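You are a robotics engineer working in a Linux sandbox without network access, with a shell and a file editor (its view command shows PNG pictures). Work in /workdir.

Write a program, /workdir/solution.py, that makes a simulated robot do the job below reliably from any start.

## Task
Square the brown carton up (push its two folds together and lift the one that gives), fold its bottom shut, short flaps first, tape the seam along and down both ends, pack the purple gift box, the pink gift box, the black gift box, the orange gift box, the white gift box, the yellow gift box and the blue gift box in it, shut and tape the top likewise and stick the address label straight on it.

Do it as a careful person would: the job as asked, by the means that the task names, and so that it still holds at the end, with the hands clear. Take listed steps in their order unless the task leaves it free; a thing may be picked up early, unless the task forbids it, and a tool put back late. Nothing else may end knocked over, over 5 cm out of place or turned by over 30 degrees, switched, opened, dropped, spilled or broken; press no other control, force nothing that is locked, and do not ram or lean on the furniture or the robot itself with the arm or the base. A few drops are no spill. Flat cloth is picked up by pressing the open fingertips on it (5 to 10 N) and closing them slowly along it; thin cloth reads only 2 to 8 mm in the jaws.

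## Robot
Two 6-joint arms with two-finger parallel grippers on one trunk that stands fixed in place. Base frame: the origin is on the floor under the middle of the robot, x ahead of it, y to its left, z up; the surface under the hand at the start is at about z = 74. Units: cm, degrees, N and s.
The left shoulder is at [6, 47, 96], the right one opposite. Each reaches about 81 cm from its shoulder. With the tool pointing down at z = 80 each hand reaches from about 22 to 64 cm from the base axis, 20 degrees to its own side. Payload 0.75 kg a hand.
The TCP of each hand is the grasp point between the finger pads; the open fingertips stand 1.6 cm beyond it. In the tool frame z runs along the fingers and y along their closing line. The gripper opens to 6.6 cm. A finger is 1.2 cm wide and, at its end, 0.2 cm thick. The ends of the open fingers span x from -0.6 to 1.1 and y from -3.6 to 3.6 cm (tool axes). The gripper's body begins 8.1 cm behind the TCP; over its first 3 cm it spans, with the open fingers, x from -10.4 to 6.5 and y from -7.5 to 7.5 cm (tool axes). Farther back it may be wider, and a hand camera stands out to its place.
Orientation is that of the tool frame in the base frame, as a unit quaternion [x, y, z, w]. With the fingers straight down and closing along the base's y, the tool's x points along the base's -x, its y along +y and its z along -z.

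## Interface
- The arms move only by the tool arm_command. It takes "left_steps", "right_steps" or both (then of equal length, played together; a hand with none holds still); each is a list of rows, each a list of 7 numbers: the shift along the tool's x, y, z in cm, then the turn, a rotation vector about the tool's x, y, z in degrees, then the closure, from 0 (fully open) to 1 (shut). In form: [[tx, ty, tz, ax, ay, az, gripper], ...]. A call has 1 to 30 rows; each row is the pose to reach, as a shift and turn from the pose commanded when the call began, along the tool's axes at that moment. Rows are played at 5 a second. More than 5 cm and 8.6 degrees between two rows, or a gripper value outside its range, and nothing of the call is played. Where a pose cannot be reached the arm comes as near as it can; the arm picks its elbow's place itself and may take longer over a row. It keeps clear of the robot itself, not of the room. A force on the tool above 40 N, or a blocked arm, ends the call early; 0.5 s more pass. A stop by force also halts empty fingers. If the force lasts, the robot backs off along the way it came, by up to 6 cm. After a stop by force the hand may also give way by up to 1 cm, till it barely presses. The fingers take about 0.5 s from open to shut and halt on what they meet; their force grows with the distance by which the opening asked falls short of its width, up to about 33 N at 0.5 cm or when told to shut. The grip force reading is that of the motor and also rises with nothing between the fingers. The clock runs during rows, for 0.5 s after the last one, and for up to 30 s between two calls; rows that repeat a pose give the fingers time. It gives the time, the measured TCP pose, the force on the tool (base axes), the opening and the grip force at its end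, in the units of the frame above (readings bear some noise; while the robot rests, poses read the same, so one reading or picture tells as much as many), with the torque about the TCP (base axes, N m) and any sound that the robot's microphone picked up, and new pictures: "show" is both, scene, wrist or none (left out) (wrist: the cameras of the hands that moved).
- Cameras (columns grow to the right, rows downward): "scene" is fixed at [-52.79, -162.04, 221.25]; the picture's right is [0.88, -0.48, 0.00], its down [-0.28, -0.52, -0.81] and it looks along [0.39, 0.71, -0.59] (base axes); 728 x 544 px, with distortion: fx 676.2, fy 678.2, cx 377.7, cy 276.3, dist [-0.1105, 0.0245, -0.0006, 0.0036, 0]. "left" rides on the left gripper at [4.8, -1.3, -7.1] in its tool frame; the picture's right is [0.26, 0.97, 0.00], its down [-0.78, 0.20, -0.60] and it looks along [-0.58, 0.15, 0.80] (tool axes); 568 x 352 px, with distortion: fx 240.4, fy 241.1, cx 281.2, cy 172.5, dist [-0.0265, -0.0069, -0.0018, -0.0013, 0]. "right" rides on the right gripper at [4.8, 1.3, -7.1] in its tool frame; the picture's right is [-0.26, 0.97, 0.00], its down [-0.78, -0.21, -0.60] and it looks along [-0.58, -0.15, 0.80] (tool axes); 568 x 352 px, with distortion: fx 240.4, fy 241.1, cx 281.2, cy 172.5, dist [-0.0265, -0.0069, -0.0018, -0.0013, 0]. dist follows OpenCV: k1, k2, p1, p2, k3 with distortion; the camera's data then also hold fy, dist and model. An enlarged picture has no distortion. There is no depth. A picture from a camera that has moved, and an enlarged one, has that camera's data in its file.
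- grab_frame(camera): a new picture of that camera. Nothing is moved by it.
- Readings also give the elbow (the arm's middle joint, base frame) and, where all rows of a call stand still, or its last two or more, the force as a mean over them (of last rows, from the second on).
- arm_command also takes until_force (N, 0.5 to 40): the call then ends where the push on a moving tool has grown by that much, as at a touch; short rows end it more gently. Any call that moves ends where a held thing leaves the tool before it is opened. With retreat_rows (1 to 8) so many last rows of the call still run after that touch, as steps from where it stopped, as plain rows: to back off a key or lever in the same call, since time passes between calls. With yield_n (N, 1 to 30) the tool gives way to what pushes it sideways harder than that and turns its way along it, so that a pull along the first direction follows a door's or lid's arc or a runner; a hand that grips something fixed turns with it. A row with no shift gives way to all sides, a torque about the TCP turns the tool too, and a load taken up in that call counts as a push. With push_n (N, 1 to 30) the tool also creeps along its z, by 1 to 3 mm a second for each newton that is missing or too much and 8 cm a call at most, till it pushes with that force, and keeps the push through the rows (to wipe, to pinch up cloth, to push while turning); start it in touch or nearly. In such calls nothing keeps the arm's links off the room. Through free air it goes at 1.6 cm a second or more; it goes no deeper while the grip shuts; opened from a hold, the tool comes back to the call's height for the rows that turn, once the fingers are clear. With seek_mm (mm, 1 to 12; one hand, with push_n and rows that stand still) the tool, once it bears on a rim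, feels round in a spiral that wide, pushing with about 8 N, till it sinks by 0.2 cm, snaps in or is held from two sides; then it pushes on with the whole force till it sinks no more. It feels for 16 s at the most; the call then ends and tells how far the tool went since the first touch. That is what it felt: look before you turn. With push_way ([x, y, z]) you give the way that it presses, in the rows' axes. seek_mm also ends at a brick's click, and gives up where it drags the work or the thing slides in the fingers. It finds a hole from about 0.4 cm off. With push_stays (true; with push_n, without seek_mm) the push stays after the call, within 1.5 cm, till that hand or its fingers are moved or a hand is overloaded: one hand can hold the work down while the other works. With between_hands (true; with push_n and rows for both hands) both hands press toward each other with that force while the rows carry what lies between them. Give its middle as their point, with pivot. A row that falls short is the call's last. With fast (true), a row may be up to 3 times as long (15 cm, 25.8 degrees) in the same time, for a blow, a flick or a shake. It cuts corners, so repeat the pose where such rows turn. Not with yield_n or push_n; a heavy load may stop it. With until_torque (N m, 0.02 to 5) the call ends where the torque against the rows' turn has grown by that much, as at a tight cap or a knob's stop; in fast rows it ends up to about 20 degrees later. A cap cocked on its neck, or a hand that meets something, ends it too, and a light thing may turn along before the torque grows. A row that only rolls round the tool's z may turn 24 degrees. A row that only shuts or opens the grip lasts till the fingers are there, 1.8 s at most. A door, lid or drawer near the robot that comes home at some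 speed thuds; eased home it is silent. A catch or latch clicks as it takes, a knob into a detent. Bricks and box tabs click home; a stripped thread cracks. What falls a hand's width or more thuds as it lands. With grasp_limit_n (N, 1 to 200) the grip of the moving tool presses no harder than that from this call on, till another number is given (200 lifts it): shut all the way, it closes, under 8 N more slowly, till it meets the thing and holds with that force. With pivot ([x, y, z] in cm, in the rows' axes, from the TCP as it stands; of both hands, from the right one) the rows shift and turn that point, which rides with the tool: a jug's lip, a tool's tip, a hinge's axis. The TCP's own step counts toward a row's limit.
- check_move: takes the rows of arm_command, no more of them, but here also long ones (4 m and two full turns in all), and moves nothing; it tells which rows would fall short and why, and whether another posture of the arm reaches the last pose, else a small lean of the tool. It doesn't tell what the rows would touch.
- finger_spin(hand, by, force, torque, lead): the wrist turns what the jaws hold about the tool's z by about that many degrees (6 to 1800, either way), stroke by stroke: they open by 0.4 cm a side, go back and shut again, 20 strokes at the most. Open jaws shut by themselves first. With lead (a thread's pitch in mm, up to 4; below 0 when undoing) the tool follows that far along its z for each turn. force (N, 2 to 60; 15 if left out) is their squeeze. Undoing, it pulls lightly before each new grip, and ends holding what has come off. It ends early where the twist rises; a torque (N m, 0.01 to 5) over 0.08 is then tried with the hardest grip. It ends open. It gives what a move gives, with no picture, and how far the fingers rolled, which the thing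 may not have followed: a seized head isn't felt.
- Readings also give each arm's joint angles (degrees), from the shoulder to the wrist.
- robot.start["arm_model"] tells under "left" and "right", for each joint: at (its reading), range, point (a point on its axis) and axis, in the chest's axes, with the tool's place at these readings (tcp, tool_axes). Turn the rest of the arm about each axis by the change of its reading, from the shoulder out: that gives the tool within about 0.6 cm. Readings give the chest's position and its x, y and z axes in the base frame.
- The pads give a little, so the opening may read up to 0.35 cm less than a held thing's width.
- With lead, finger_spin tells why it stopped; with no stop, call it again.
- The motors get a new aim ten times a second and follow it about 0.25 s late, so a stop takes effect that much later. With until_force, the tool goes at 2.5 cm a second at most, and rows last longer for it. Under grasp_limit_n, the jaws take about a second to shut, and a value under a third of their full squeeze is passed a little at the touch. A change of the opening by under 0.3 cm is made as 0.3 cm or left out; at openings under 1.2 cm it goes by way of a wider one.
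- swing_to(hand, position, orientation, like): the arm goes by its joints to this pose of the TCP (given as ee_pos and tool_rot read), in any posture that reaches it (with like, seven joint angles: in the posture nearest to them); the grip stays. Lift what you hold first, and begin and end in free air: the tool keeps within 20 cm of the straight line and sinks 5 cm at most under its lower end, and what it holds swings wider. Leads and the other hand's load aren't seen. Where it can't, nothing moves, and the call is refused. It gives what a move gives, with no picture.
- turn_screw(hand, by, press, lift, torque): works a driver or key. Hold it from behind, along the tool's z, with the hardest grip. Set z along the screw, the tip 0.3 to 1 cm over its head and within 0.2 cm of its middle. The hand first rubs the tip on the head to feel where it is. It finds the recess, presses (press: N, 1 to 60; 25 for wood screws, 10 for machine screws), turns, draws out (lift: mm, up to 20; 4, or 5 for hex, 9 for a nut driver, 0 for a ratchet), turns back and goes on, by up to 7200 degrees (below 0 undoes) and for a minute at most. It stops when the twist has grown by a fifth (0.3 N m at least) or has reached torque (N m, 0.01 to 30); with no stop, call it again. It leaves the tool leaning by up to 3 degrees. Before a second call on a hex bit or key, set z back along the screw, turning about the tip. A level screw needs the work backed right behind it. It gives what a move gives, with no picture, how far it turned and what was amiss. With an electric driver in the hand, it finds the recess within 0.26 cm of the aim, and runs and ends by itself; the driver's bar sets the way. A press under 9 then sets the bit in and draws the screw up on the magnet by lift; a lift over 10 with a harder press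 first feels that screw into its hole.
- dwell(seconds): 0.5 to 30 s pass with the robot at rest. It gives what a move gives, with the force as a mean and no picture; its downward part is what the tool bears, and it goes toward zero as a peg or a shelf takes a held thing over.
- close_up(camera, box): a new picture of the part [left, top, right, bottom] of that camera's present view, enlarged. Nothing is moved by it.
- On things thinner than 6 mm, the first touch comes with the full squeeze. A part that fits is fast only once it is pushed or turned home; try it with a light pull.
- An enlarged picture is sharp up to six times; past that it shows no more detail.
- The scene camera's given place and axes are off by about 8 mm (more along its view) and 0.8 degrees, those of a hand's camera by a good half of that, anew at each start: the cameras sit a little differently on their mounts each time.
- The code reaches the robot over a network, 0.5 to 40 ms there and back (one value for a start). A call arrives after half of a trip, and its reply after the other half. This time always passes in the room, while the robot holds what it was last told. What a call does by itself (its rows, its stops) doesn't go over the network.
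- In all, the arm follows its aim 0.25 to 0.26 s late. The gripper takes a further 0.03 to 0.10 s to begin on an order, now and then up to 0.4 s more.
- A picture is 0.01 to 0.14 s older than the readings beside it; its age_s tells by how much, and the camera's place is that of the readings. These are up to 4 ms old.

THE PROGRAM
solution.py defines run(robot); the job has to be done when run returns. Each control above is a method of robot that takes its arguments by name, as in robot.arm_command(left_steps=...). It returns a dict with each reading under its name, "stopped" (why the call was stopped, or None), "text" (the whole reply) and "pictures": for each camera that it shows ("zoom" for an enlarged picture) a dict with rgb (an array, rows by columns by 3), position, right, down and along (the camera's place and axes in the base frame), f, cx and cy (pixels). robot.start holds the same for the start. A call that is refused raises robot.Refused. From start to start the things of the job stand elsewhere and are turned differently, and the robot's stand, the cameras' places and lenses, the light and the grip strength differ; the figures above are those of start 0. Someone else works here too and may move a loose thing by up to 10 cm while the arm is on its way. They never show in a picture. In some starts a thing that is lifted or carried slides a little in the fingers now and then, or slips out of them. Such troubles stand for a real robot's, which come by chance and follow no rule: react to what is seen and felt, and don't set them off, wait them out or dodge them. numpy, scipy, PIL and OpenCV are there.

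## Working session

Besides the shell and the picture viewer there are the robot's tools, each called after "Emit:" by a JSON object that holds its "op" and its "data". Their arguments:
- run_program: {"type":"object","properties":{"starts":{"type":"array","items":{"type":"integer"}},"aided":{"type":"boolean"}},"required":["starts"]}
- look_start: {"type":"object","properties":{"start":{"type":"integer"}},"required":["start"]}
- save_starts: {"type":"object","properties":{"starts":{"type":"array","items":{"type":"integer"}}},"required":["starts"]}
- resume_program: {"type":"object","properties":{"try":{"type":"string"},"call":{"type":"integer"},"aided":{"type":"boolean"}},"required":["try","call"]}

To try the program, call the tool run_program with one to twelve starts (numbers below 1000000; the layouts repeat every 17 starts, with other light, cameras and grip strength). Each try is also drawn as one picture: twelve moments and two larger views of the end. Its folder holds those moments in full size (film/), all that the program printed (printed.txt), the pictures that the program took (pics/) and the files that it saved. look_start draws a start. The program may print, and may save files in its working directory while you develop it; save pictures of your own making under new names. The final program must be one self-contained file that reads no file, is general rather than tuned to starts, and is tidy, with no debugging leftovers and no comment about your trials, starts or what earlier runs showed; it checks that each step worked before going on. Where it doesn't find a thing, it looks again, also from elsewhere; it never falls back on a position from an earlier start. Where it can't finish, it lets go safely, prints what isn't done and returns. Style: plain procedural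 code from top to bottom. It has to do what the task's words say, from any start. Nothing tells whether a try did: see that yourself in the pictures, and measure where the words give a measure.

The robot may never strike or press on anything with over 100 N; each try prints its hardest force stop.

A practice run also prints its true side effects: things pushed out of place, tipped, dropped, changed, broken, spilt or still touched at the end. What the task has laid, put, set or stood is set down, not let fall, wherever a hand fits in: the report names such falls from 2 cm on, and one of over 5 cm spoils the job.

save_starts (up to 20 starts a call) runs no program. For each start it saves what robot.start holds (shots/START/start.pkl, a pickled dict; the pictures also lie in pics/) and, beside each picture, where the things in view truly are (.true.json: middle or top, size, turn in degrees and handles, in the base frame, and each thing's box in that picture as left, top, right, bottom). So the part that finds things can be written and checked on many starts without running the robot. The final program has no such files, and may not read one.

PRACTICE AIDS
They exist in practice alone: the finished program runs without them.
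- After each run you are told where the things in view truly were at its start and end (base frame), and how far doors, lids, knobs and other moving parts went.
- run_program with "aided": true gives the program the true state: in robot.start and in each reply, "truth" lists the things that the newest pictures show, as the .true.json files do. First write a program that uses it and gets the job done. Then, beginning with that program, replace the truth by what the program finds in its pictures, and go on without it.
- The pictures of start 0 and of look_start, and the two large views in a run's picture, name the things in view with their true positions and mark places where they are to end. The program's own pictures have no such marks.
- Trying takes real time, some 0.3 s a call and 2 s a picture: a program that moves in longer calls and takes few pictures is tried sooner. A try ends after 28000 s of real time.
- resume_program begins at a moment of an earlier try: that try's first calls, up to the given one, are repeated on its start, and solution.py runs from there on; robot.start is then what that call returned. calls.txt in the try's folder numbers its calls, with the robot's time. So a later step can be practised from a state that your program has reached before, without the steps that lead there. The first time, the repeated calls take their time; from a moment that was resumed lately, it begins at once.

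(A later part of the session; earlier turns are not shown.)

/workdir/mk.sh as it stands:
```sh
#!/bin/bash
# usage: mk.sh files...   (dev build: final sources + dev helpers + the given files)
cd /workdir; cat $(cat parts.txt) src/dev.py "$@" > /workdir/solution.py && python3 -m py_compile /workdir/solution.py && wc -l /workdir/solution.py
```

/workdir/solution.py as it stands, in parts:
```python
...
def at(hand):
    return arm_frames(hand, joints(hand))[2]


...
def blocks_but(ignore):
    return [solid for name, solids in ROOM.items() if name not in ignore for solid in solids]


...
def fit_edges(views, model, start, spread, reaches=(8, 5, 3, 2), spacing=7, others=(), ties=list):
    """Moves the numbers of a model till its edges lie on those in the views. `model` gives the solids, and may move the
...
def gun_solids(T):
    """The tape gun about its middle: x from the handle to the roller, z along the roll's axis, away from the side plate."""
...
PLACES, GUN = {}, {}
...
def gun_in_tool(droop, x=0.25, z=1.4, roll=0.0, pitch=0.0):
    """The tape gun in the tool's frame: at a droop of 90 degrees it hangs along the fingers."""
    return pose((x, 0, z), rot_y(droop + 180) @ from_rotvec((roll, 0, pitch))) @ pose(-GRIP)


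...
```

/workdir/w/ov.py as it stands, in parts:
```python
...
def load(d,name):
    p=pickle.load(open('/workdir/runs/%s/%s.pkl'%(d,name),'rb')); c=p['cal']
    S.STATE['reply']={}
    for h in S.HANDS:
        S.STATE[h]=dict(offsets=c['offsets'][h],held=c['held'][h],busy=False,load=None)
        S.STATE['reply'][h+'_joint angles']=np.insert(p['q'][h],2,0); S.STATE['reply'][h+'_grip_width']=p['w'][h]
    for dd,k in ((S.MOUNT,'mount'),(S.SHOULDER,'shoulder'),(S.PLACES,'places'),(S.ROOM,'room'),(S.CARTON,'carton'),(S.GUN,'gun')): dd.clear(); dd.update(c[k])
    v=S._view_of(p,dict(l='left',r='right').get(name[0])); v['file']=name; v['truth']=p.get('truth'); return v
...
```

```bash
cd /workdir; cat src/survey.py src/shapes.py; cat w/dry.py w/dry_patch.py
```

```text
# ---------------------------------------------------------------- looking and finding

GIFTS = ("purple", "pink", "black", "orange", "white", "yellow", "blue")
MODELS = dict({name: gift_solids for name in GIFTS}, carton=flat_solids, gun=lying_gun_solids, feeder=feeder_solids, easel=easel_solids)
PLACES, GUN = {}, {}
GREY = vec(-0.18, 0.28)
TINTS = dict(purple=(0.19, 0.86, -0.3), pink=(0.18, 0.42, 0.2), black=(-0.15, 0.27, -1.0), orange=(0.42, -0.55, -0.25),
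             white=(-0.19, 0.3, 0.4), yellow=(-0.13, -0.6, 0.2), blue=(-0.4, 0.8, -0.1))
OUTLINES = dict(gun=(5.0, range(-180, 180, 4), 1.0), feeder=(7.4, range(-180, 180, 4), 0.95), carton=(1.1, range(-130, -49, 2), 0.7))
RIG_SPREAD = vec(0.8, 0.8, 1.5, 0.9, 0.9, 0.9, *[0.4, 0.4, 0.6, 2.0, 2.0, 2.2, 0.6, 0.4, 0.3, 0.4, 0.4, 0.7, 0.6, 0.6, 0.6] * 2)
CELL = 0.25
PLAN = np.stack(np.meshgrid(np.arange(16, 84, CELL), np.arange(-66, 60, CELL), [0.0], indexing="ij"), -1)[:, :, 0]


def look(hand):
    return view_of(call("grab_frame", camera=hand)["pictures"][hand], hand)


def zoom(point, radius):
    """An enlarged picture of the scene camera around this point."""
    whole = dict(STATE["scene"], eye=eye_of(STATE["scene"]))
    size = vec(*whole["rgb"].shape[1::-1])
    half = np.minimum(size / size[1] * radius * scale_at(whole, point), size / 2 - 1)
    middle = np.clip(project(whole, point)[0], half, size - 1 - half)
    box = np.round([middle - half, middle + half]).astype(int).ravel().tolist()
    return view_of(call("close_up", camera="scene", box=box)["pictures"]["zoom"])


def peek(hand, target, bearing=0.0, tilt=15.0, roll=0.0, distance=30.0):
    """Aims the hand's camera at the target, leaning `tilt` toward a bearing counted from the shoulder's, if it can, and takes a picture."""
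    outward = bearing_of(target - SHOULDER[hand])
    ways = []
    for share, more, further in [(s, m, f) for s, m in ((1, 0), (0.6, 0), (0.6, 15), (0.3, 30), (0, 45)) for f in (0, -5, 6)]:
        along = unit(lean(heading(outward + bearing * SIDE[hand]), tilt * share) + heading(outward) * np.tan(np.radians(more)))
        point = MOUNT[hand][:3, 3] + unit((-0.25, 0, 1)) * (distance + further)
        ways.append([put(point, target, facing(hand, target, along, roll * SIDE[hand]))])
    merit, _, _, q = rate(hand, ways, reach=8.0, gap=BERTH)
    if merit > 0:
        travel(hand, q)
    return look(hand)


def stand_aside(hand, points):
    """Parks the arm where it hides the fewest of these points from the scene camera."""
    eye, gaps = eye_of(STATE["scene"])[:3, 3], gauge(hand)
    lines = (points - eye) / np.linalg.norm(points - eye, axis=1)[:, None]

    def cost(q):
        balls = arm_balls(hand, q)
        centres = balls[:, :3] - eye
        covered = ((centres ** 2).sum(1) - (lines @ centres.T) ** 2 < balls[:, 3] ** 2).any(1)
        return covered.mean() + sweep(joints(hand), q) / 2000

    parks = [vec(waist, shoulder, pitch - shoulder, 0, 175 - pitch, 0) for waist in (-30, -10, 10, 35)
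             for shoulder in (-50, -25, 0) for pitch in (60, 80, 100)]
    travel(hand, min((q for q in parks if gaps(q).min() > BERTH), key=cost, default=joints(hand)))


def landmarks(view):
    """The lines of sight, in the camera's frame, of small features in the picture, and a code for each."""
    grey = cv2.createCLAHE(2.0, (4, 4)).apply(cv2.cvtColor(view["rgb"], cv2.COLOR_RGB2GRAY))
    free = cv2.resize(cv2.erode((view["arms"] > 900).astype(np.uint8), None), grey.shape[::-1], interpolation=cv2.INTER_NEAREST)
    points, codes = cv2.SIFT_create(900, contrastThreshold=0.02, enable_precise_upscale=True).detectAndCompute(grey, free)
    return rays(dict(view, eye=np.eye(4)), [point.pt for point in points]), np.sqrt(codes / codes.sum(1)[:, None])


def crossings(views, pairs, lines):
    """For pairs of lines of sight: by how many pixels they miss each other, how far out, and where."""
    eyes, focals = (np.array(values)[pairs] for values in zip(*[(view["eye"], min(view["focal"][0], 600)) for view in views]))
    ways, base = np.einsum("nkij,nkj->nki", eyes[..., :3, :3], lines), eyes[:, 1, :3, 3] - eyes[:, 0, :3, 3]
    across = np.cross(ways[:, 0], ways[:, 1])
    sines = np.linalg.norm(across, axis=1) + 1e-9
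    ranges = np.einsum("nki,ni->nk", np.cross(base[:, None], ways[:, ::-1]), across) / sines[:, None] ** 2
    gaps = (base * across).sum(1) / sines / (np.linalg.norm(ranges / focals, axis=1) + 1e-9)
    return gaps, ranges, eyes[:, 0, :3, 3] + ranges[:, :1] * ways[:, 0]


def pair_up(views):
    """The features that two views share: the numbers of the views, and the two lines of sight."""
    marks, found = [landmarks(view) for view in views], []
    for i, (lines, codes) in enumerate(marks):
        for j, (other_lines, other_codes) in enumerate(marks[:i] if views[i]["hand"] else []):
            unlike = 1 - codes @ other_codes.T
            best, least = unlike.argmin(1), np.partition(unlike, 1, axis=1)
            sure = (least[:, 0] < 0.64 * least[:, 1]) & (unlike.argmin(0)[best] == np.arange(len(codes)))
            found += [(i, j, *lines[k], *other_lines[best[k]]) for k in np.flatnonzero(sure)]
    pairs, lines = np.array(found)[:, :2].astype(int), np.array(found)[:, 2:].reshape(-1, 2, 3)
    gaps, ranges, points = crossings(views, pairs, lines)
    keep = (np.abs(gaps) < 40) & (ranges > 8).all(1) & (np.abs(points - (55, -10, 88)) < (50, 100, 35)).all(1)
    return pairs[keep], lines[keep]


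def rig(views, errors):
    """Puts these errors of the scene camera, the arms and their cameras into force."""
    mount_cameras()
    MOUNT["scene"] = STATE["scene"]["given"] @ nudge(errors[:6]) @ inv(STATE["scene"]["given"])
    for hand, numbers in zip(HANDS, errors[6:36].reshape(2, 15)):
        STATE[hand]["offsets"], MOUNT[hand] = numbers[:6], MOUNT[hand] @ nudge(numbers[9:])
        SHOULDER[hand] = SHOULDER_PLAN * (1, SIDE[hand], 1) + numbers[6:9]
    for view in views:
        view["eye"] = eye_of(view)


def plan_edges(views, height, others, cells):
    """The edges that the views agree on at this height over the table, on a part of the plan."""
    points, sums, weights = PLAN[cells] + (TABLE + height) * UP, 0.0, 3.0
    for view in views:
        pixels, seen = sight(view, points.reshape(-1, 3))
        coarse = points[::3, ::3]
        behind = hidden(coarse.reshape(-1, 3), view["eye"][:3, 3], others, skin=-0.3).reshape(coarse.shape[:2])
        seen = seen.reshape(points.shape[:2]) & ~behind.repeat(3, 0).repeat(3, 1)[:len(points), :points.shape[1]]
        offsets = view["eye"][:3, 3] - points
        sharpness = np.minimum(view["focal"][0] * offsets[..., 2] / (offsets ** 2).sum(2), 5).astype(np.float32)
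        weight = cv2.erode(seen.astype(np.uint8), np.ones((7, 7))) * sharpness ** 2
        sums = sums + edge_maps(sample(view["tone"], pixels.reshape(points.shape[:2] + (2,))), 1) * weight
        weights = weights + weight
    return sums / weights / 255


def spot(views, model, height, yaws, others, near=(50, 0), reach=70, count=1):
    """The likeliest places of a thing, by the outline of its top faces at about this height; each with its score."""
    rims = [(a, b) for solid in model(0, 0, 0) for a, b in zip(solid.reshape(-1, 3), np.roll(solid, -1, 1).reshape(-1, 3))
            if abs(a[2] - TABLE - height) + abs(b[2] - TABLE - height) < 1.6]
    marks = np.array([(a + (b - a) * (k + 0.5) / n, b - a) for a, b in rims for n in [int(np.ceil(np.linalg.norm(b - a) / 0.9))] for k in range(n)])
    rim = int(np.linalg.norm(marks[:, 0, :2], axis=1).max() / CELL) + 2
    middle = (np.asarray(near[:2]) - PLAN[0, 0, :2]) / CELL
    cells = tuple(slice(max(0, int(m - reach / CELL) - rim), int(m + reach / CELL) + rim) for m in middle)
    maps = np.pad(plan_edges(views, height, others, cells), ((0, 0), (rim, rim), (rim, rim)))
    rows, columns = PLAN[cells].shape[:2]
    best, headings = np.zeros((rows, columns)), np.zeros((rows, columns))
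    for yaw in yaws:
        points, along = (marks @ rot_z(yaw).T).transpose(1, 0, 2)
        scores = sum(maps[sector, i:i + rows, j:j + columns]
                     for sector, (i, j, _) in zip(sectors_of(along[:, 1::-1]), np.round(points / CELL).astype(int) + rim)) / len(marks)
        best, headings = np.maximum(best, scores), np.where(scores > best, yaw, headings)
    best[np.linalg.norm(PLAN[cells][..., :2] - near[:2], axis=2) > reach] = 0
    found = []
    for _ in range(count):
        cell = np.unravel_index(best.argmax(), best.shape)
        found.append((vec(*PLAN[cells][cell][:2], headings[cell]), best[cell]))
        best[np.linalg.norm(PLAN[cells] - PLAN[cells][cell], axis=2) < 4] = 0
    return found


def seeing(views, place, others=()):
    """The views that show this place best."""
    point = vec(*place[:2], TABLE + 3.9)
    views = [view for view in views if sight(view, point)[1][0] and not hidden(point[None], view["eye"][:3, 3], others)[0]]
    return sorted(views, key=lambda view: -scale_at(view, point) * unit(view["eye"][:3, 3] - point)[2])[:6]


def tints_at(view, points):
    """Redness, blueness and lightness at those of these points that show, and whether each is free of glare."""
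    pixels, seen = sight(view, points)
    colours = view["tone"][pixels[seen, 1].round().astype(int), pixels[seen, 0].round().astype(int)] ** 2
    logs = np.log(colours + 4)
    return np.column_stack([logs[:, 0] - logs[:, 1], logs[:, 2] - logs[:, 1], logs.mean(1)]), colours.max(1, initial=0) < 250


def is_brown(tints):
    return (tints[:, 0] > 0.03) & (tints[:, 1] < -0.12)


def gift_tint(views, place, others):
    """The tint of a gift box, set against the table's."""
    T, found, weights = gift_pose(*place), [], []
    skin = [rot_z(90 * k) @ point for k in range(4) for point in ((1.8, 1.8, 3.8), (1.9, 0, 3.8), (2.5, -1.3, 2.4), (2.5, 1.3, 2.4))]
    for view in views:
        points = apply(T, skin)
        tints, fair = tints_at(view, points[~hidden(points, view["eye"][:3, 3], gift_solids(*place) + list(others))])
        table = tints_at(view, PLAN[30:200:8, 56:-56:8].reshape(-1, 3) + TABLE * UP)[0]
        brown = table[is_brown(table)]
        found.append(tints - (np.median(brown, 0) if len(brown) > 10 else vec(0.2, -0.35, 5.0)))
        weights.append(0.15 + fair)
    return np.average(np.vstack(found), 0, np.concatenate(weights))


def unlikeness(tint, colour):
    """How far a tint is from the colour, which may show paler or deeper."""
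    hue, light = np.array(TINTS[colour][:2]) - GREY, TINTS[colour][2]
    depth = np.clip((tint[:2] - GREY) @ hue / (hue @ hue), 0.6, 1.6)
    off = (tint[:2] - GREY - depth * hue) / (0.07 + 0.1 * depth * np.linalg.norm(hue))
    return np.sqrt(off @ off + ((tint[2] - light) / 0.35) ** 2)


def find_gifts(views, names, others, near=(50, 0), reach=70, fallen=False):
    """The places of those of these gift boxes that show. One that has fallen may lie on its side."""
    fits, boxes = [], []
    for tipped in ((), (1,))[:1 + fallen]:
        model = lambda *place: gift_solids(*place, *tipped)
        for rough, score in spot(views, model, GIFT[2 - len(tipped)], range(0, 90 + 90 * len(tipped), 6), others, near, reach, len(names) + 5):
            best = seeing(views, rough, others)
            if best and score > 0.25:
                place, _, share = fit_edges(best, lambda x: model(*x), rough, (1, 1, 10), (4, 3, 2), others=others)
                fits.append((vec(*place, *tipped), score + share, gift_tint(best, (*place, *tipped), others)))
    for fit in sorted(fits, key=lambda fit: -fit[1]):
        boxes += [fit] * all(np.linalg.norm(fit[0][:2] - box[0][:2]) > 3 for box in boxes)
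    merits = np.array([[score - 0.12 * unlikeness(tint, name) for _, score, tint in boxes] + [0.8] * len(names) for name in names])
    return {names[i]: boxes[k][0] for i, k in zip(*linear_sum_assignment(merits, maximize=True)) if k < len(boxes)}


def find(views, name, others, near=(50, 0), reach=70, yaws=None):
    """The place of the tape gun, the feeder, the flat carton or the easel, or None."""
    height, turns, least = OUTLINES[name]
    found = []
    for rough, score in spot(views, MODELS[name], height, yaws or turns, others, near, reach, 3):
        place, _, share = fit_edges(views, lambda x: MODELS[name](*x), rough, (1, 1, 5), (4, 3, 2), others=others)
        found.append((score + share, place, score))
    merit, place, _ = max(found, key=lambda item: item[0])
    return place if merit > least else None


def find_things(views):
    """Notes the places of the things that show, the large ones first, since they hide the others."""
    rough = search(views, easel_solids, varied(vec(68, -4, 0), 2, range(-24, 25, 4)), 16, 1.5)[0]
    rough = search(views, easel_solids, varied(rough, 2, range(-3, 4)), 2, 0.5)[0]
    PLACES.clear()
    PLACES["easel"] = fit_edges(views, lambda x: easel_solids(*x), rough, (1, 1, 3))[0]
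    for name in ("feeder", "gun", "carton"):
        others = solids_at(PLACES) + stand_solids()
        PLACES.update(find_gifts(views, GIFTS, others) if name == "carton" else {})
        place = find(views, name, others)
        PLACES.update({} if place is None else {name: place})


def solids_at(places):
    return [solid for name, place in places.items() for solid in MODELS[name](*place)]


def calibrate(views):
    """Learns how the arms and the cameras are off from what the views share, finds the things, and fits all of it at once."""
    errors = np.zeros(36)
    rig(views, errors)
    pairs, lines = pair_up(views)

    def misses(numbers):
        rig(views, numbers)
        return crossings(views, pairs, lines)[0]

    def model(numbers):
        rig(views, numbers)
        PLACES.update(zip(list(PLACES), numbers[36:].reshape(-1, 3)))
        return solids_at(PLACES)

    for width in (20, 12, 8, 5, 3, 2, 1.5, 1, 1):
        errors = improve(misses, errors, np.zeros(36), RIG_SPREAD, 2 / (width ** 2 + 1), [width] * 4)[0]
    rig(views, errors)
    find_things(views)
    places = np.concatenate(list(PLACES.values()))
    return fit_edges(views, model, np.concatenate([errors, places]), np.concatenate([RIG_SPREAD, [3, 3, 5] * len(PLACES)]),
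                     (4, 3, 2, 2), others=stand_solids(), ties=lambda: crossings(views, pairs, lines)[0])[2]


def front_edge(views):
    """How far ahead of the robot the table's top begins."""
    rows = PLAN[:90:2, 160:-160:8] + TABLE * UP
    brown = [np.concatenate([is_brown(tints_at(view, row[~hidden(row, view["eye"][:3, 3], stand_solids() + solids_at(PLACES))])[0])
                             for view in views]) for row in rows]
    balance = np.cumsum([0.0] + [0.5 - row.mean() if len(row) else 0.0 for row in brown])
    return rows[0, 0, 0] + 2 * CELL * balance.argmax()


def note(name, place):
    """Notes where a thing is, for the eyes and for the arms."""
    PLACES[name] = place
    ROOM[name], T = MODELS[name](*place), flat_pose(*place[:3])
    if name == "gun":
        ROOM[name] = [block(T, (-15.4, -3, 0), (-2, -0.4, 4.6)), block(T, (9, -6.4, 0), (15.4, -0.5, 5.6))]
        ROOM[name] += [block(T @ pose(ROLL, rot_z(30 * k)), (-5.3, -1.5, 0), (5.3, 1.5, 5.4)) for k in range(6)]
    if name == "easel":
        ROOM[name].append(block(T, (7, -21, 0), (15, 21, 13)))


def survey():
    """Looks at the table from many sides, finds everything and learns how the arms and cameras are off."""
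    STATE["scene"] = view_of(STATE["robot"].start["pictures"]["scene"])
    ROOM["unseen"] = [block(np.eye(4), (10, -90, 70), (90, 60, TABLE + 8)), block(pose((57, 0, TABLE), rot_y(26)), (0, -38, 0), (20, 28, 32))]
    for hand in HANDS:
        stand_aside(hand, PLAN[28:228:16, 46:-30:16].reshape(-1, 3) + TABLE * UP)
    views = [view_of(call("grab_frame", camera="scene")["pictures"]["scene"])]
    views += [zoom(vec(x, y, TABLE + 2), 23) for x, y in ((42, 35), (42, 0), (50, -38))]
    styles = ((0, 5, 0), (0, 25, -60), (70, 35, 70), (150, 25, 100), (-60, 30, 20), (-70, 30, -100), (0, 25, 0), (100, 35, -70))
    spots = dict(left=((30, 36), (50, 42), (36, 28), (42, 32), (52, 18), (40, 10), (38, 0), (34, 14)),
                 right=((32, -46), (62, -42), (44, -42), (48, -46), (56, -18), (42, -14), (38, -4), (36, -20)))
    for hand in HANDS:
        park = joints(hand)
        views += [peek(hand, vec(*spot_, TABLE + 2), *style) for spot_, style in zip(spots[hand], styles)]
        travel(hand, park)
    for more in ((), ((64, 40), (70, -42), (26, 20), (26, -30)), ((70, 25), (56, -55), (40, 50), (28, -2), (56, 5))):
        for hand in HANDS:
            park = joints(hand)
            views += [peek(hand, vec(x, y, TABLE + 2), tilt=25) for x, y in more if y * SIDE[hand] > 0]
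            travel(hand, park) if more else None
        if calibrate(views) > 0.4 and len(PLACES) == len(MODELS):
            break
    else:
        raise Trouble("could not make out the %s" % (", ".join(name for name in MODELS if name not in PLACES) or "table"))
    del ROOM["unseen"]
    STATE["edge"] = front_edge(views)
    for name, place in PLACES.items():
        note(name, place)
    GUN["home"] = PLACES["gun"]
    for hand in HANDS:
        swing(hand, joints(hand))


# ---------------------------------------------------------------- the things

GIFT = vec(5.0, 5.0, 3.8)
ROLLER, ROLL, HANDLE = vec(14.15, -5.1, 0.0), vec(3.67, 0.92, 0.0), vec(-8.9, -1.72, 0.0)


def gift_pose(x, y, yaw, tipped=False):
    """The middle of a gift box's underside; a tipped box lies on its side, with its top toward -y."""
    return flat_pose(x, y, yaw) @ (pose((0, GIFT[2] / 2, GIFT[1] / 2), rot_x(90)) if tipped else np.eye(4))


def gift_at(B):
    return [block(B, GIFT * (-0.5, -0.5, 0), GIFT * (0.5, 0.5, 1))]


def gift_solids(*place):
    return gift_at(gift_pose(*place))


def flat_solids(x, y, yaw):
    """The flat carton about the middle of the long wall that it lies on: x toward its right fold."""
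    T = flat_pose(x, y, yaw)
    return [block(T, (5.25, -13.65, 1.0), (29.1, 13.65, 1.37)),
            block(T @ pose((-12, 0, 0.55), rot_y(-2)), (-0.1, -13.3, -0.17), (16.75, 13.3, 0.17))]


def gun_solids(T):
    """The tape gun about its middle: x from the handle to the roller, z along the roll's axis, away from the side plate."""
    angles = np.radians(np.arange(16) // 4 * 90 + np.tile((10, 35, 55, 80), 4))
    ring = np.column_stack([np.cos(angles), np.sin(angles)])
    handle = prism(T @ pose(HANDLE, np.roll(np.eye(3), 1, 0)), 0.7 * ring + np.sign(ring) * (0.45, 0.9), -6.35, 6.35)
    plate = prism(T, [(-3.8, -3.1), (9.6, -4.55), (9.6, -1.5), (3.7, 2.6), (-3.8, 2.25)], -2.9, -2.65)
    return [handle, drum(T, ROLL, 5.4, -2.4, 2.4), drum(T, ROLL, 3.78, 2.3, 2.42), drum(T, ROLLER, 1.2, -2.6, 2.6, 16), plate]


def lying_gun_solids(x, y, yaw):
    return gun_solids(flat_pose(x, y, yaw, TABLE + 2.9))


def feeder_solids(x, y, yaw):
    """The feeder, and the label that it offers toward its -y."""
    T = flat_pose(x, y, yaw)
    return [block(T, (-5.9, -5.0, 0), (5.9, 5.8, 7.3)), block(T, (-3.8, -8.3, 7.48), (3.8, 3.1, 7.5))]


def easel_solids(x, y, yaw):
    return [block(flat_pose(x, y, yaw) @ pose((0, 0, 0), rot_y(28.5)), (0, -21.1, 0), (0.3, 21.1, 30.3))]
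"""Dry run of solution.py against an ideal robot: dry.py 'code' start..."""
import sys, os, pickle, glob, time, copy, numpy as np
sys.path.insert(0, "/workdir"); os.makedirs("/tmp/dry", exist_ok=True); os.chdir("/tmp/dry")
import solution as S
class R:
    class Refused(Exception): pass
    def __getattr__(s, name):
        def f(**k):
            r = dict(S.STATE["reply"]); r["stopped"] = None; r["text"] = ""; return r
        return f
S.joints = lambda h: S.STATE[h]["q"]
S.opening = lambda h: 5.0 if S.STATE[h]["grip"] == 1 and S.STATE.get("gift") else 6.6 * (1 - S.STATE[h]["grip"])
S.angles = S.snap = S.dzoom = S.look = S.zoom = S.show = S.checkpoint = S.truth = lambda *a, **k: None
S.find_again = lambda *a, **k: 0.0
S.held_gift = lambda h, K: K
_take, _set = S.take_gift, S.set_gift
def take(*a, **k): S.STATE["gift"] = True; return _take(*a, **k)
def set_(*a, **k):
    r = _set(*a, **k); S.STATE["gift"] = False; return r
S.take_gift, S.set_gift = take, set_
_choose = S.choose
def choose(hand, ways, *a, **k):
    m, n, way, q = S.rate(hand, ways, *a, **k)
    if m < S.DEV.get("tell", 0.5): print("   [%s %s merit %.2f #%s q %s]" % (sys._getframe(2).f_code.co_name, hand, m, n, None if q is None else q.round().astype(int)))
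    if m < -0.3: raise S.Trouble("the %s hand cannot get there" % hand)
    return way, q
S.choose = choose
if os.path.exists("/workdir/w/dry_patch.py"): exec(open("/workdir/w/dry_patch.py").read(), S.__dict__)
def layout(s):
    c = pickle.load(open("/workdir/w/lay/%d.pkl" % s, "rb"))
    S.STATE.clear(); S.STATE["robot"] = R(); st = pickle.load(open("/workdir/shots/%d/start.pkl" % s, "rb")); S.STATE["reply"] = st
    for h in S.HANDS:
        q = np.delete(st[h + "_joint angles"], 2); T = S.arm_frames(h, q)[2]
        S.STATE[h] = dict(offsets=np.zeros(6), grip=0.0, busy=False, gift=None, load=None, held=np.zeros((0, 4)), slack=np.zeros(6), q=q, goal=T, aim=T)
    S.CARTON.update(lying=True, bottom=False, numbers=np.zeros(8)); S.ROOM.clear(); S.PLACES.clear(); S.mount_cameras(); S.furnish(); S.STATE["edge"] = c["edge"]; S.DEV["n"] = 0
    S.STATE["scene"] = S.view_of.__globals__["_view_of"](st["pictures"]["scene"])
    for n, p in c["places"].items(): S.note(n, p)
def from_ck(run, n):
    c = pickle.load(open(glob.glob("/workdir/runs/%03d_*/ck%d.pkl" % (run, n))[0], "rb")); S.DEV["start"] = str(s)
    S.ROOM.clear(); S.PLACES.clear(); S.resume(R(), run, n); S.furnish(); S.expect() if "near" in S.ROOM else None
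S.from_ck = from_ck
starts = [int(a) for a in sys.argv[2:]] or sorted(int(f.split("/")[-1][:-4]) for f in glob.glob("/workdir/w/lay/*.pkl"))
for s in starts:
    layout(s); t = time.process_time(); print("start", s, end=" ")
    try: exec(sys.argv[1], S.__dict__); print("ok", S.DEV["n"], "calls %.0fs" % (time.process_time() - t))
    except S.Trouble as e:
        import traceback; print("TROUBLE", e, [f.name for f in traceback.extract_tb(e.__traceback__)][2:])
def fit_carton(views, reach, unsure): return CARTON["numbers"], 1.0
_both = set_out_both
def set_out_both(ways, ignore=(), reach=12.0, gap=1.5):
    try: out = _both(ways, ignore, reach, gap)
    except Trouble:
        print([[round(rate(h, [w], (*ignore, other(h)), reach, gap)[0], 1) for w in ways[h]] for h in HANDS]); raise
    if DEV.get("tell", 0.5) > 0.9: print("   pair", [(next(i for i, w in enumerate(ways[h]) if w is o), round(rate(h, [o], (*ignore, other(h)), reach, gap)[0], 1)) for h, o in zip(HANDS, out)])
    return out
_aside = move_aside
def move_aside(name, busy): _aside(name, busy); print("(%s->%s)" % (name, PLACES[name][:2]), end=" ")
def lag(hand, point=None): return vec(0, 0, 0.4)
_route = route
def why(hand, q, ignore=()):
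    names = [n for n, s in ROOM.items() if n not in ignore for _ in s] + ["arm"]
    g = gauge(hand, ignore)(q)
    return [(names[i], round(float(g[i]), 1)) for i in np.argsort(g)[:3]]
def route(hand, first, last):
    try: return _route(hand, first, last)
    except Trouble:
        print("\n  route", hand, first.round(), why(hand, first), last.round(), why(hand, last), "other", joints(other(hand)).round()); raise
def trace(hand, way, ignore=(), every=2):
    for q, m in arm_postures(hand, way[0]):
        print(" posture")
        for k, T in enumerate(way):
            q, m = posture(hand, T, q)
            if k % every == 0 or k == len(way) - 1: print("  ", k, q.round().astype(int), round(m), why(hand, q, ignore)[:2])
_sq = squaring_place
def squaring_place():
    p = _sq()
    if far_off(p): print("[slide %s->%s]" % (PLACES["carton"].round(), p.round()), end=" ")
    return p
def held_gun(droops): carry_gun(vec(DEV.get("droop", 145), 1, 1.2, 0, 0)); return True
_open = opening
def opening(h): return 2.2 if h == "right" and STATE[h]["grip"] == 1 and sys._getframe(1).f_code.co_name == "take_gun" else _open(h)
import sys
def is_taped(): return True
def roller_lag(): return vec(0, 0, 1.7)
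def glance(h, **k): pass
def lies_in(hand, name): peek(hand, berth_pose(name)[:3, 3], 0, 5, distance=34); ROOM[name] = gift_at(berth_pose(name)); return True
_insp = inspect
def inspect(*a, **k):
    import io, contextlib
    with contextlib.redirect_stdout(io.StringIO()): return _insp(*a, **k)
def upright():
    PLACES.pop("carton"); ROOM.pop("carton"); CARTON.update(lying=False, bottom=True); expect(place=workplace())
    for h in HANDS: STATE[h]["q"] = q = vec(10, -25, 105, 0, 95, 0); STATE[h]["goal"] = STATE[h]["aim"] = arm_frames(h, q)[2]
def brief(hand, way, ignore=()):
    out = []
    for postures, margin in follow(hand, way):
        if margin < -20: continue
        k = int(np.argmin([why(hand, q, ignore)[0][1] for q in postures]))
        out.append((round(margin), why(hand, postures[k], ignore)[0], "%d/%d" % (k, len(postures))))
    return max(out, default=None, key=lambda o: min(o[0] / 12, o[1][1] / 0.8))
state = lambda *a: None

def held_label(style): peek("right", at("left")[:3, 3], 0, 25, distance=24); print("[label %s]" % (style,), end=" "); return label_grip(*style)
def label_lies(): return True
def everything(first=0):
    GUN["home"] = PLACES["gun"]
    for step in NAMES[first:]: globals()[step]()
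    clear_away()
```

```bash
cd /workdir; ls runs | tail -22; cat w/ov.py | head -40; ./mk.sh; cat > /tmp/g8.py <<'EOF'
import sys, glob, os; sys.path[:0] = ['/workdir', '/workdir/w']
import numpy as np, cv2, solution as S, ov
from solution import *
def triples(d):
    f = {os.path.basename(p)[:-4] for p in glob.glob('/workdir/runs/%s/[lrz]*.pkl' % d)}
    return [n for n in range(100, 900) if {"r%03d" % n, "l%03d" % (n + 1), "z%03d" % (n + 2)} <= f]
for d in sys.argv[1:]:
    tr = triples(d); out = []; last = -99; seat = None
    for n in tr:
        vs = [ov.load(d, "%s%03d" % (c, n + j)) for j, c in enumerate("rlz")]; T = at("right"); z = vs[2]
        th = z["truth"]["things"] if isinstance(z["truth"], dict) else z["truth"]
        g = [x for x in th if "gun" in x["name"]]
        model = lambda x: gun_solids(T @ gun_in_tool(*x))
        tilt = lambda x: np.degrees(np.arccos((T @ gun_in_tool(*x))[2, 2]))
        first = "gun" in PLACES
        if first and out: print(d[-7:], z["eye"][:3, 3].round(), " | ".join(out)); out = []
        droops = (140, 132, 148, 124) if first else (seat[0], seat[0] - 8, seat[0] + 8)
        fits = [fit_edges(vs[1:], model, (dr, 0.8, 1.2, 0, 0), (8, .3, .3, 1, 1), (16, 10, 6, 4, 3, 2), others=blocks_but(["gun"])) for dr in droops]
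        x, e, sh = max(fits, key=lambda f: f[2]) if first else fits[0]
        xb = max(fits, key=lambda f: f[2])
        seat = x
        out.append("%.0f %s e%.1f s%.2f%s" % (x[0], "%+.0f" % (tilt(x) - g[0]["tilt"]) if g else "?", e[0], sh, " (b%.0f s%.2f)" % (xb[0][0], xb[2]) if abs(xb[0][0] - x[0]) > 1.5 else ""))
    print(d[-7:], z["eye"][:3, 3].round(), " | ".join(out))
EOF
(OMP_NUM_THREADS=1 python3 /tmp/g8.py 106_start0 106_start2 106_start3 106_start4 103_start1 > /tmp/a.txt 2>&1 &  OMP_NUM_THREADS=1 python3 /tmp/g8.py 106_start5 106_start6 106_start7 106_start11 103_start9 > /tmp/b.txt 2>&1; wait); cat /tmp/a.txt /tmp/b.txt
```

```text
099_start11
100_start11
101_start11
102_start11
103_start0
103_start1
103_start11
103_start2
103_start3
103_start9
104_start11
105_start2
106_start0
106_start11
106_start2
106_start3
106_start4
106_start5
106_start6
106_start7
107_start5
108_start5
"""ov.py RUNDIR 'model code' names... : overlay of solids on saved views -> w/m.png"""
import sys,pickle,numpy as np,cv2
sys.path.insert(0,'/workdir'); import solution as S
def load(d,name):
    p=pickle.load(open('/workdir/runs/%s/%s.pkl'%(d,name),'rb')); c=p['cal']
    S.STATE['reply']={}
    for h in S.HANDS:
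        S.STATE[h]=dict(offsets=c['offsets'][h],held=c['held'][h],busy=False,load=None)
        S.STATE['reply'][h+'_joint angles']=np.insert(p['q'][h],2,0); S.STATE['reply'][h+'_grip_width']=p['w'][h]
    for dd,k in ((S.MOUNT,'mount'),(S.SHOULDER,'shoulder'),(S.PLACES,'places'),(S.ROOM,'room'),(S.CARTON,'carton'),(S.GUN,'gun')): dd.clear(); dd.update(c[k])
    v=S._view_of(p,dict(l='left',r='right').get(name[0])); v['file']=name; v['truth']=p.get('truth'); return v
def draw(v,solids,others=()):
    im=v['rgb'].copy(); c=S.corners_of(solids); m=S.edge_marks(solids,v,5,others); pts=S.marked(c,m); px,seen=S.sight(v,pts)
    for p in px[seen]: cv2.circle(im,(int(round(p[0])),int(round(p[1]))),1,(0,255,0),-1)
    cv2.putText(im,v['file'],(4,16),0,0.6,(255,255,0),2); return im
def sheet(ims,cols,h=300):
    ims=[cv2.resize(i,(int(i.shape[1]*h/i.shape[0]),h),interpolation=cv2.INTER_AREA) for i in ims]; w=max(i.shape[1] for i in ims)
    ims=[np.pad(i,((0,0),(0,w-i.shape[1]),(0,0))) for i in ims]; ims+=[ims[0]*0]*(-len(ims)%cols)
    cv2.imwrite('/workdir/w/m.png',np.vstack([np.hstack(ims[k:k+cols]) for k in range(0,len(ims),cols)])[...,::-1])
2406 /workdir/solution.py
_start0 [ -53. -162.  221.] 140 -0 e0.2 s0.71 | 139 -1 e1.0 s0.62 | 137 -1 e0.6 s0.75 | 136 -0 e0.3 s0.72 | 134 -0 e0.5 s0.67
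_start0 [ -53. -162.  221.] 144 -0 e0.2 s0.70 | 144 -1 e0.5 s0.72 | 144 -1 e0.8 s0.75 | 145 -0 e0.4 s0.69 | 144 +0 e0.7 s0.58
_start2 [ -18. -101.  226.] 144 +0 e0.2 s0.73 | 144 -1 e0.3 s0.80 | 144 +1 e0.4 s0.70 | 144 +0 e0.2 s0.67 | 144 -0 e0.4 s0.52
_start3 [ 20. -86. 147.] 145 -0 e0.2 s0.72 | 146 +0 e0.2 s0.77 | 145 +0 e0.3 s0.72 | 145 +0 e0.3 s0.71 | 146 +1 e0.5 s0.39 (b148 s0.52)
_start3 [ 20. -86. 147.] 145 -0 e0.2 s0.73 | 145 +0 e0.2 s0.81 | 146 +1 e0.3 s0.71 | 147 -0 e0.4 s0.70 | 150 +1 e1.0 s0.28
_start4 [ 18.  40. 172.] 141 -0 e0.2 s0.73 | 140 -1 e0.2 s0.76 | 139 +0 e0.2 s0.83 | 140 -0 e0.1 s0.68 | 137 -0 e0.2 s0.76
_start4 [ 18.  40. 172.] 139 +0 e0.2 s0.69 | 139 -0 e0.2 s0.81 | 138 +0 e0.2 s0.83 | 138 +0 e0.1 s0.72 | 136 -0 e0.1 s0.83
_start1 [  8. -67. 169.] 143 +0 e0.4 s0.61 | 143 +0 e0.2 s0.72 | 141 -0 e0.3 s0.70 | 143 +1 e0.2 s0.60 | 145 +1 e0.7 s0.45
_start1 [  8. -67. 169.] 148 +1 e0.5 s0.59 | 147 +0 e0.2 s0.66 | 147 +0 e0.2 s0.59 | 149 +0 e0.2 s0.59 | 151 +0 e0.6 s0.37
_start5 [-46. -89. 232.] 146 +0 e0.3 s0.59 | 148 +1 e1.8 s0.67 | 149 +3 e1.4 s0.65 | 144 +1 e0.2 s0.64 | 142 -2 e0.4 s0.56
_start6 [-16. -79. 142.] 140 +0 e0.3 s0.70 | 139 -1 e1.4 s0.59 (b129 s0.75) | 136 +1 e1.4 s0.71 | 136 +0 e0.9 s0.57 | 134 -0 e0.5 s0.62
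_start6 [-16. -79. 142.] 142 +1 e0.3 s0.72 | 140 -2 e1.5 s0.54 (b127 s1.00) | 141 +1 e1.6 s0.86 | 141 +1 e0.7 s0.66 | 141 +1 e0.6 s0.49
_start6 [-16. -79. 142.] 143 -0 e0.3 s0.74 | 143 +0 e0.8 s0.47 | 145 +1 e1.1 s0.56 | 146 -0 e0.9 s0.75 | 146 +0 e0.4 s0.62
_start7 [-29. -78. 187.] 146 +1 e0.8 s0.67 | 145 +0 e0.8 s0.70 | 145 +0 e1.0 s0.68 | 146 +1 e0.3 s0.65 | 148 +1 e0.5 s0.45
_start7 [-29. -78. 187.] 147 +0 e0.8 s0.65 | 144 -3 e2.8 s0.93 | 146 +1 e0.6 s0.69 | 144 -0 e0.3 s0.59 | 146 +3 e0.8 s0.30
_start7 [-29. -78. 187.] 144 +0 e0.8 s0.63 | 142 -2 e2.6 s0.94 | 144 +1 e1.1 s0.47 | 145 +0 e0.2 s0.68 | 150 +3 e0.6 s0.29 (b147 s0.31)
start11 [ 23. -75. 158.] 149 +1 e0.2 s0.69 | 149 +1 e0.2 s0.76 | 148 +0 e0.2 s0.67 | 149 -0 e0.2 s0.71 | 151 +2 e0.7 s0.46
_start9 [ 14. -16. 189.] 144 -0 e0.4 s0.92 | 145 +0 e0.5 s0.52 (b147 s0.79) | 147 +3 e0.7 s0.62 | 144 +0 e0.2 s0.70 | 143 +1 e0.2 s0.58
_start9 [ 14. -16. 189.] 140 -1 e0.4 s0.95 | 141 -0 e0.5 s0.71 | 142 +2 e2.2 s0.93 | 143 +0 e0.2 s0.71 | 142 +1 e0.2 s0.61
```

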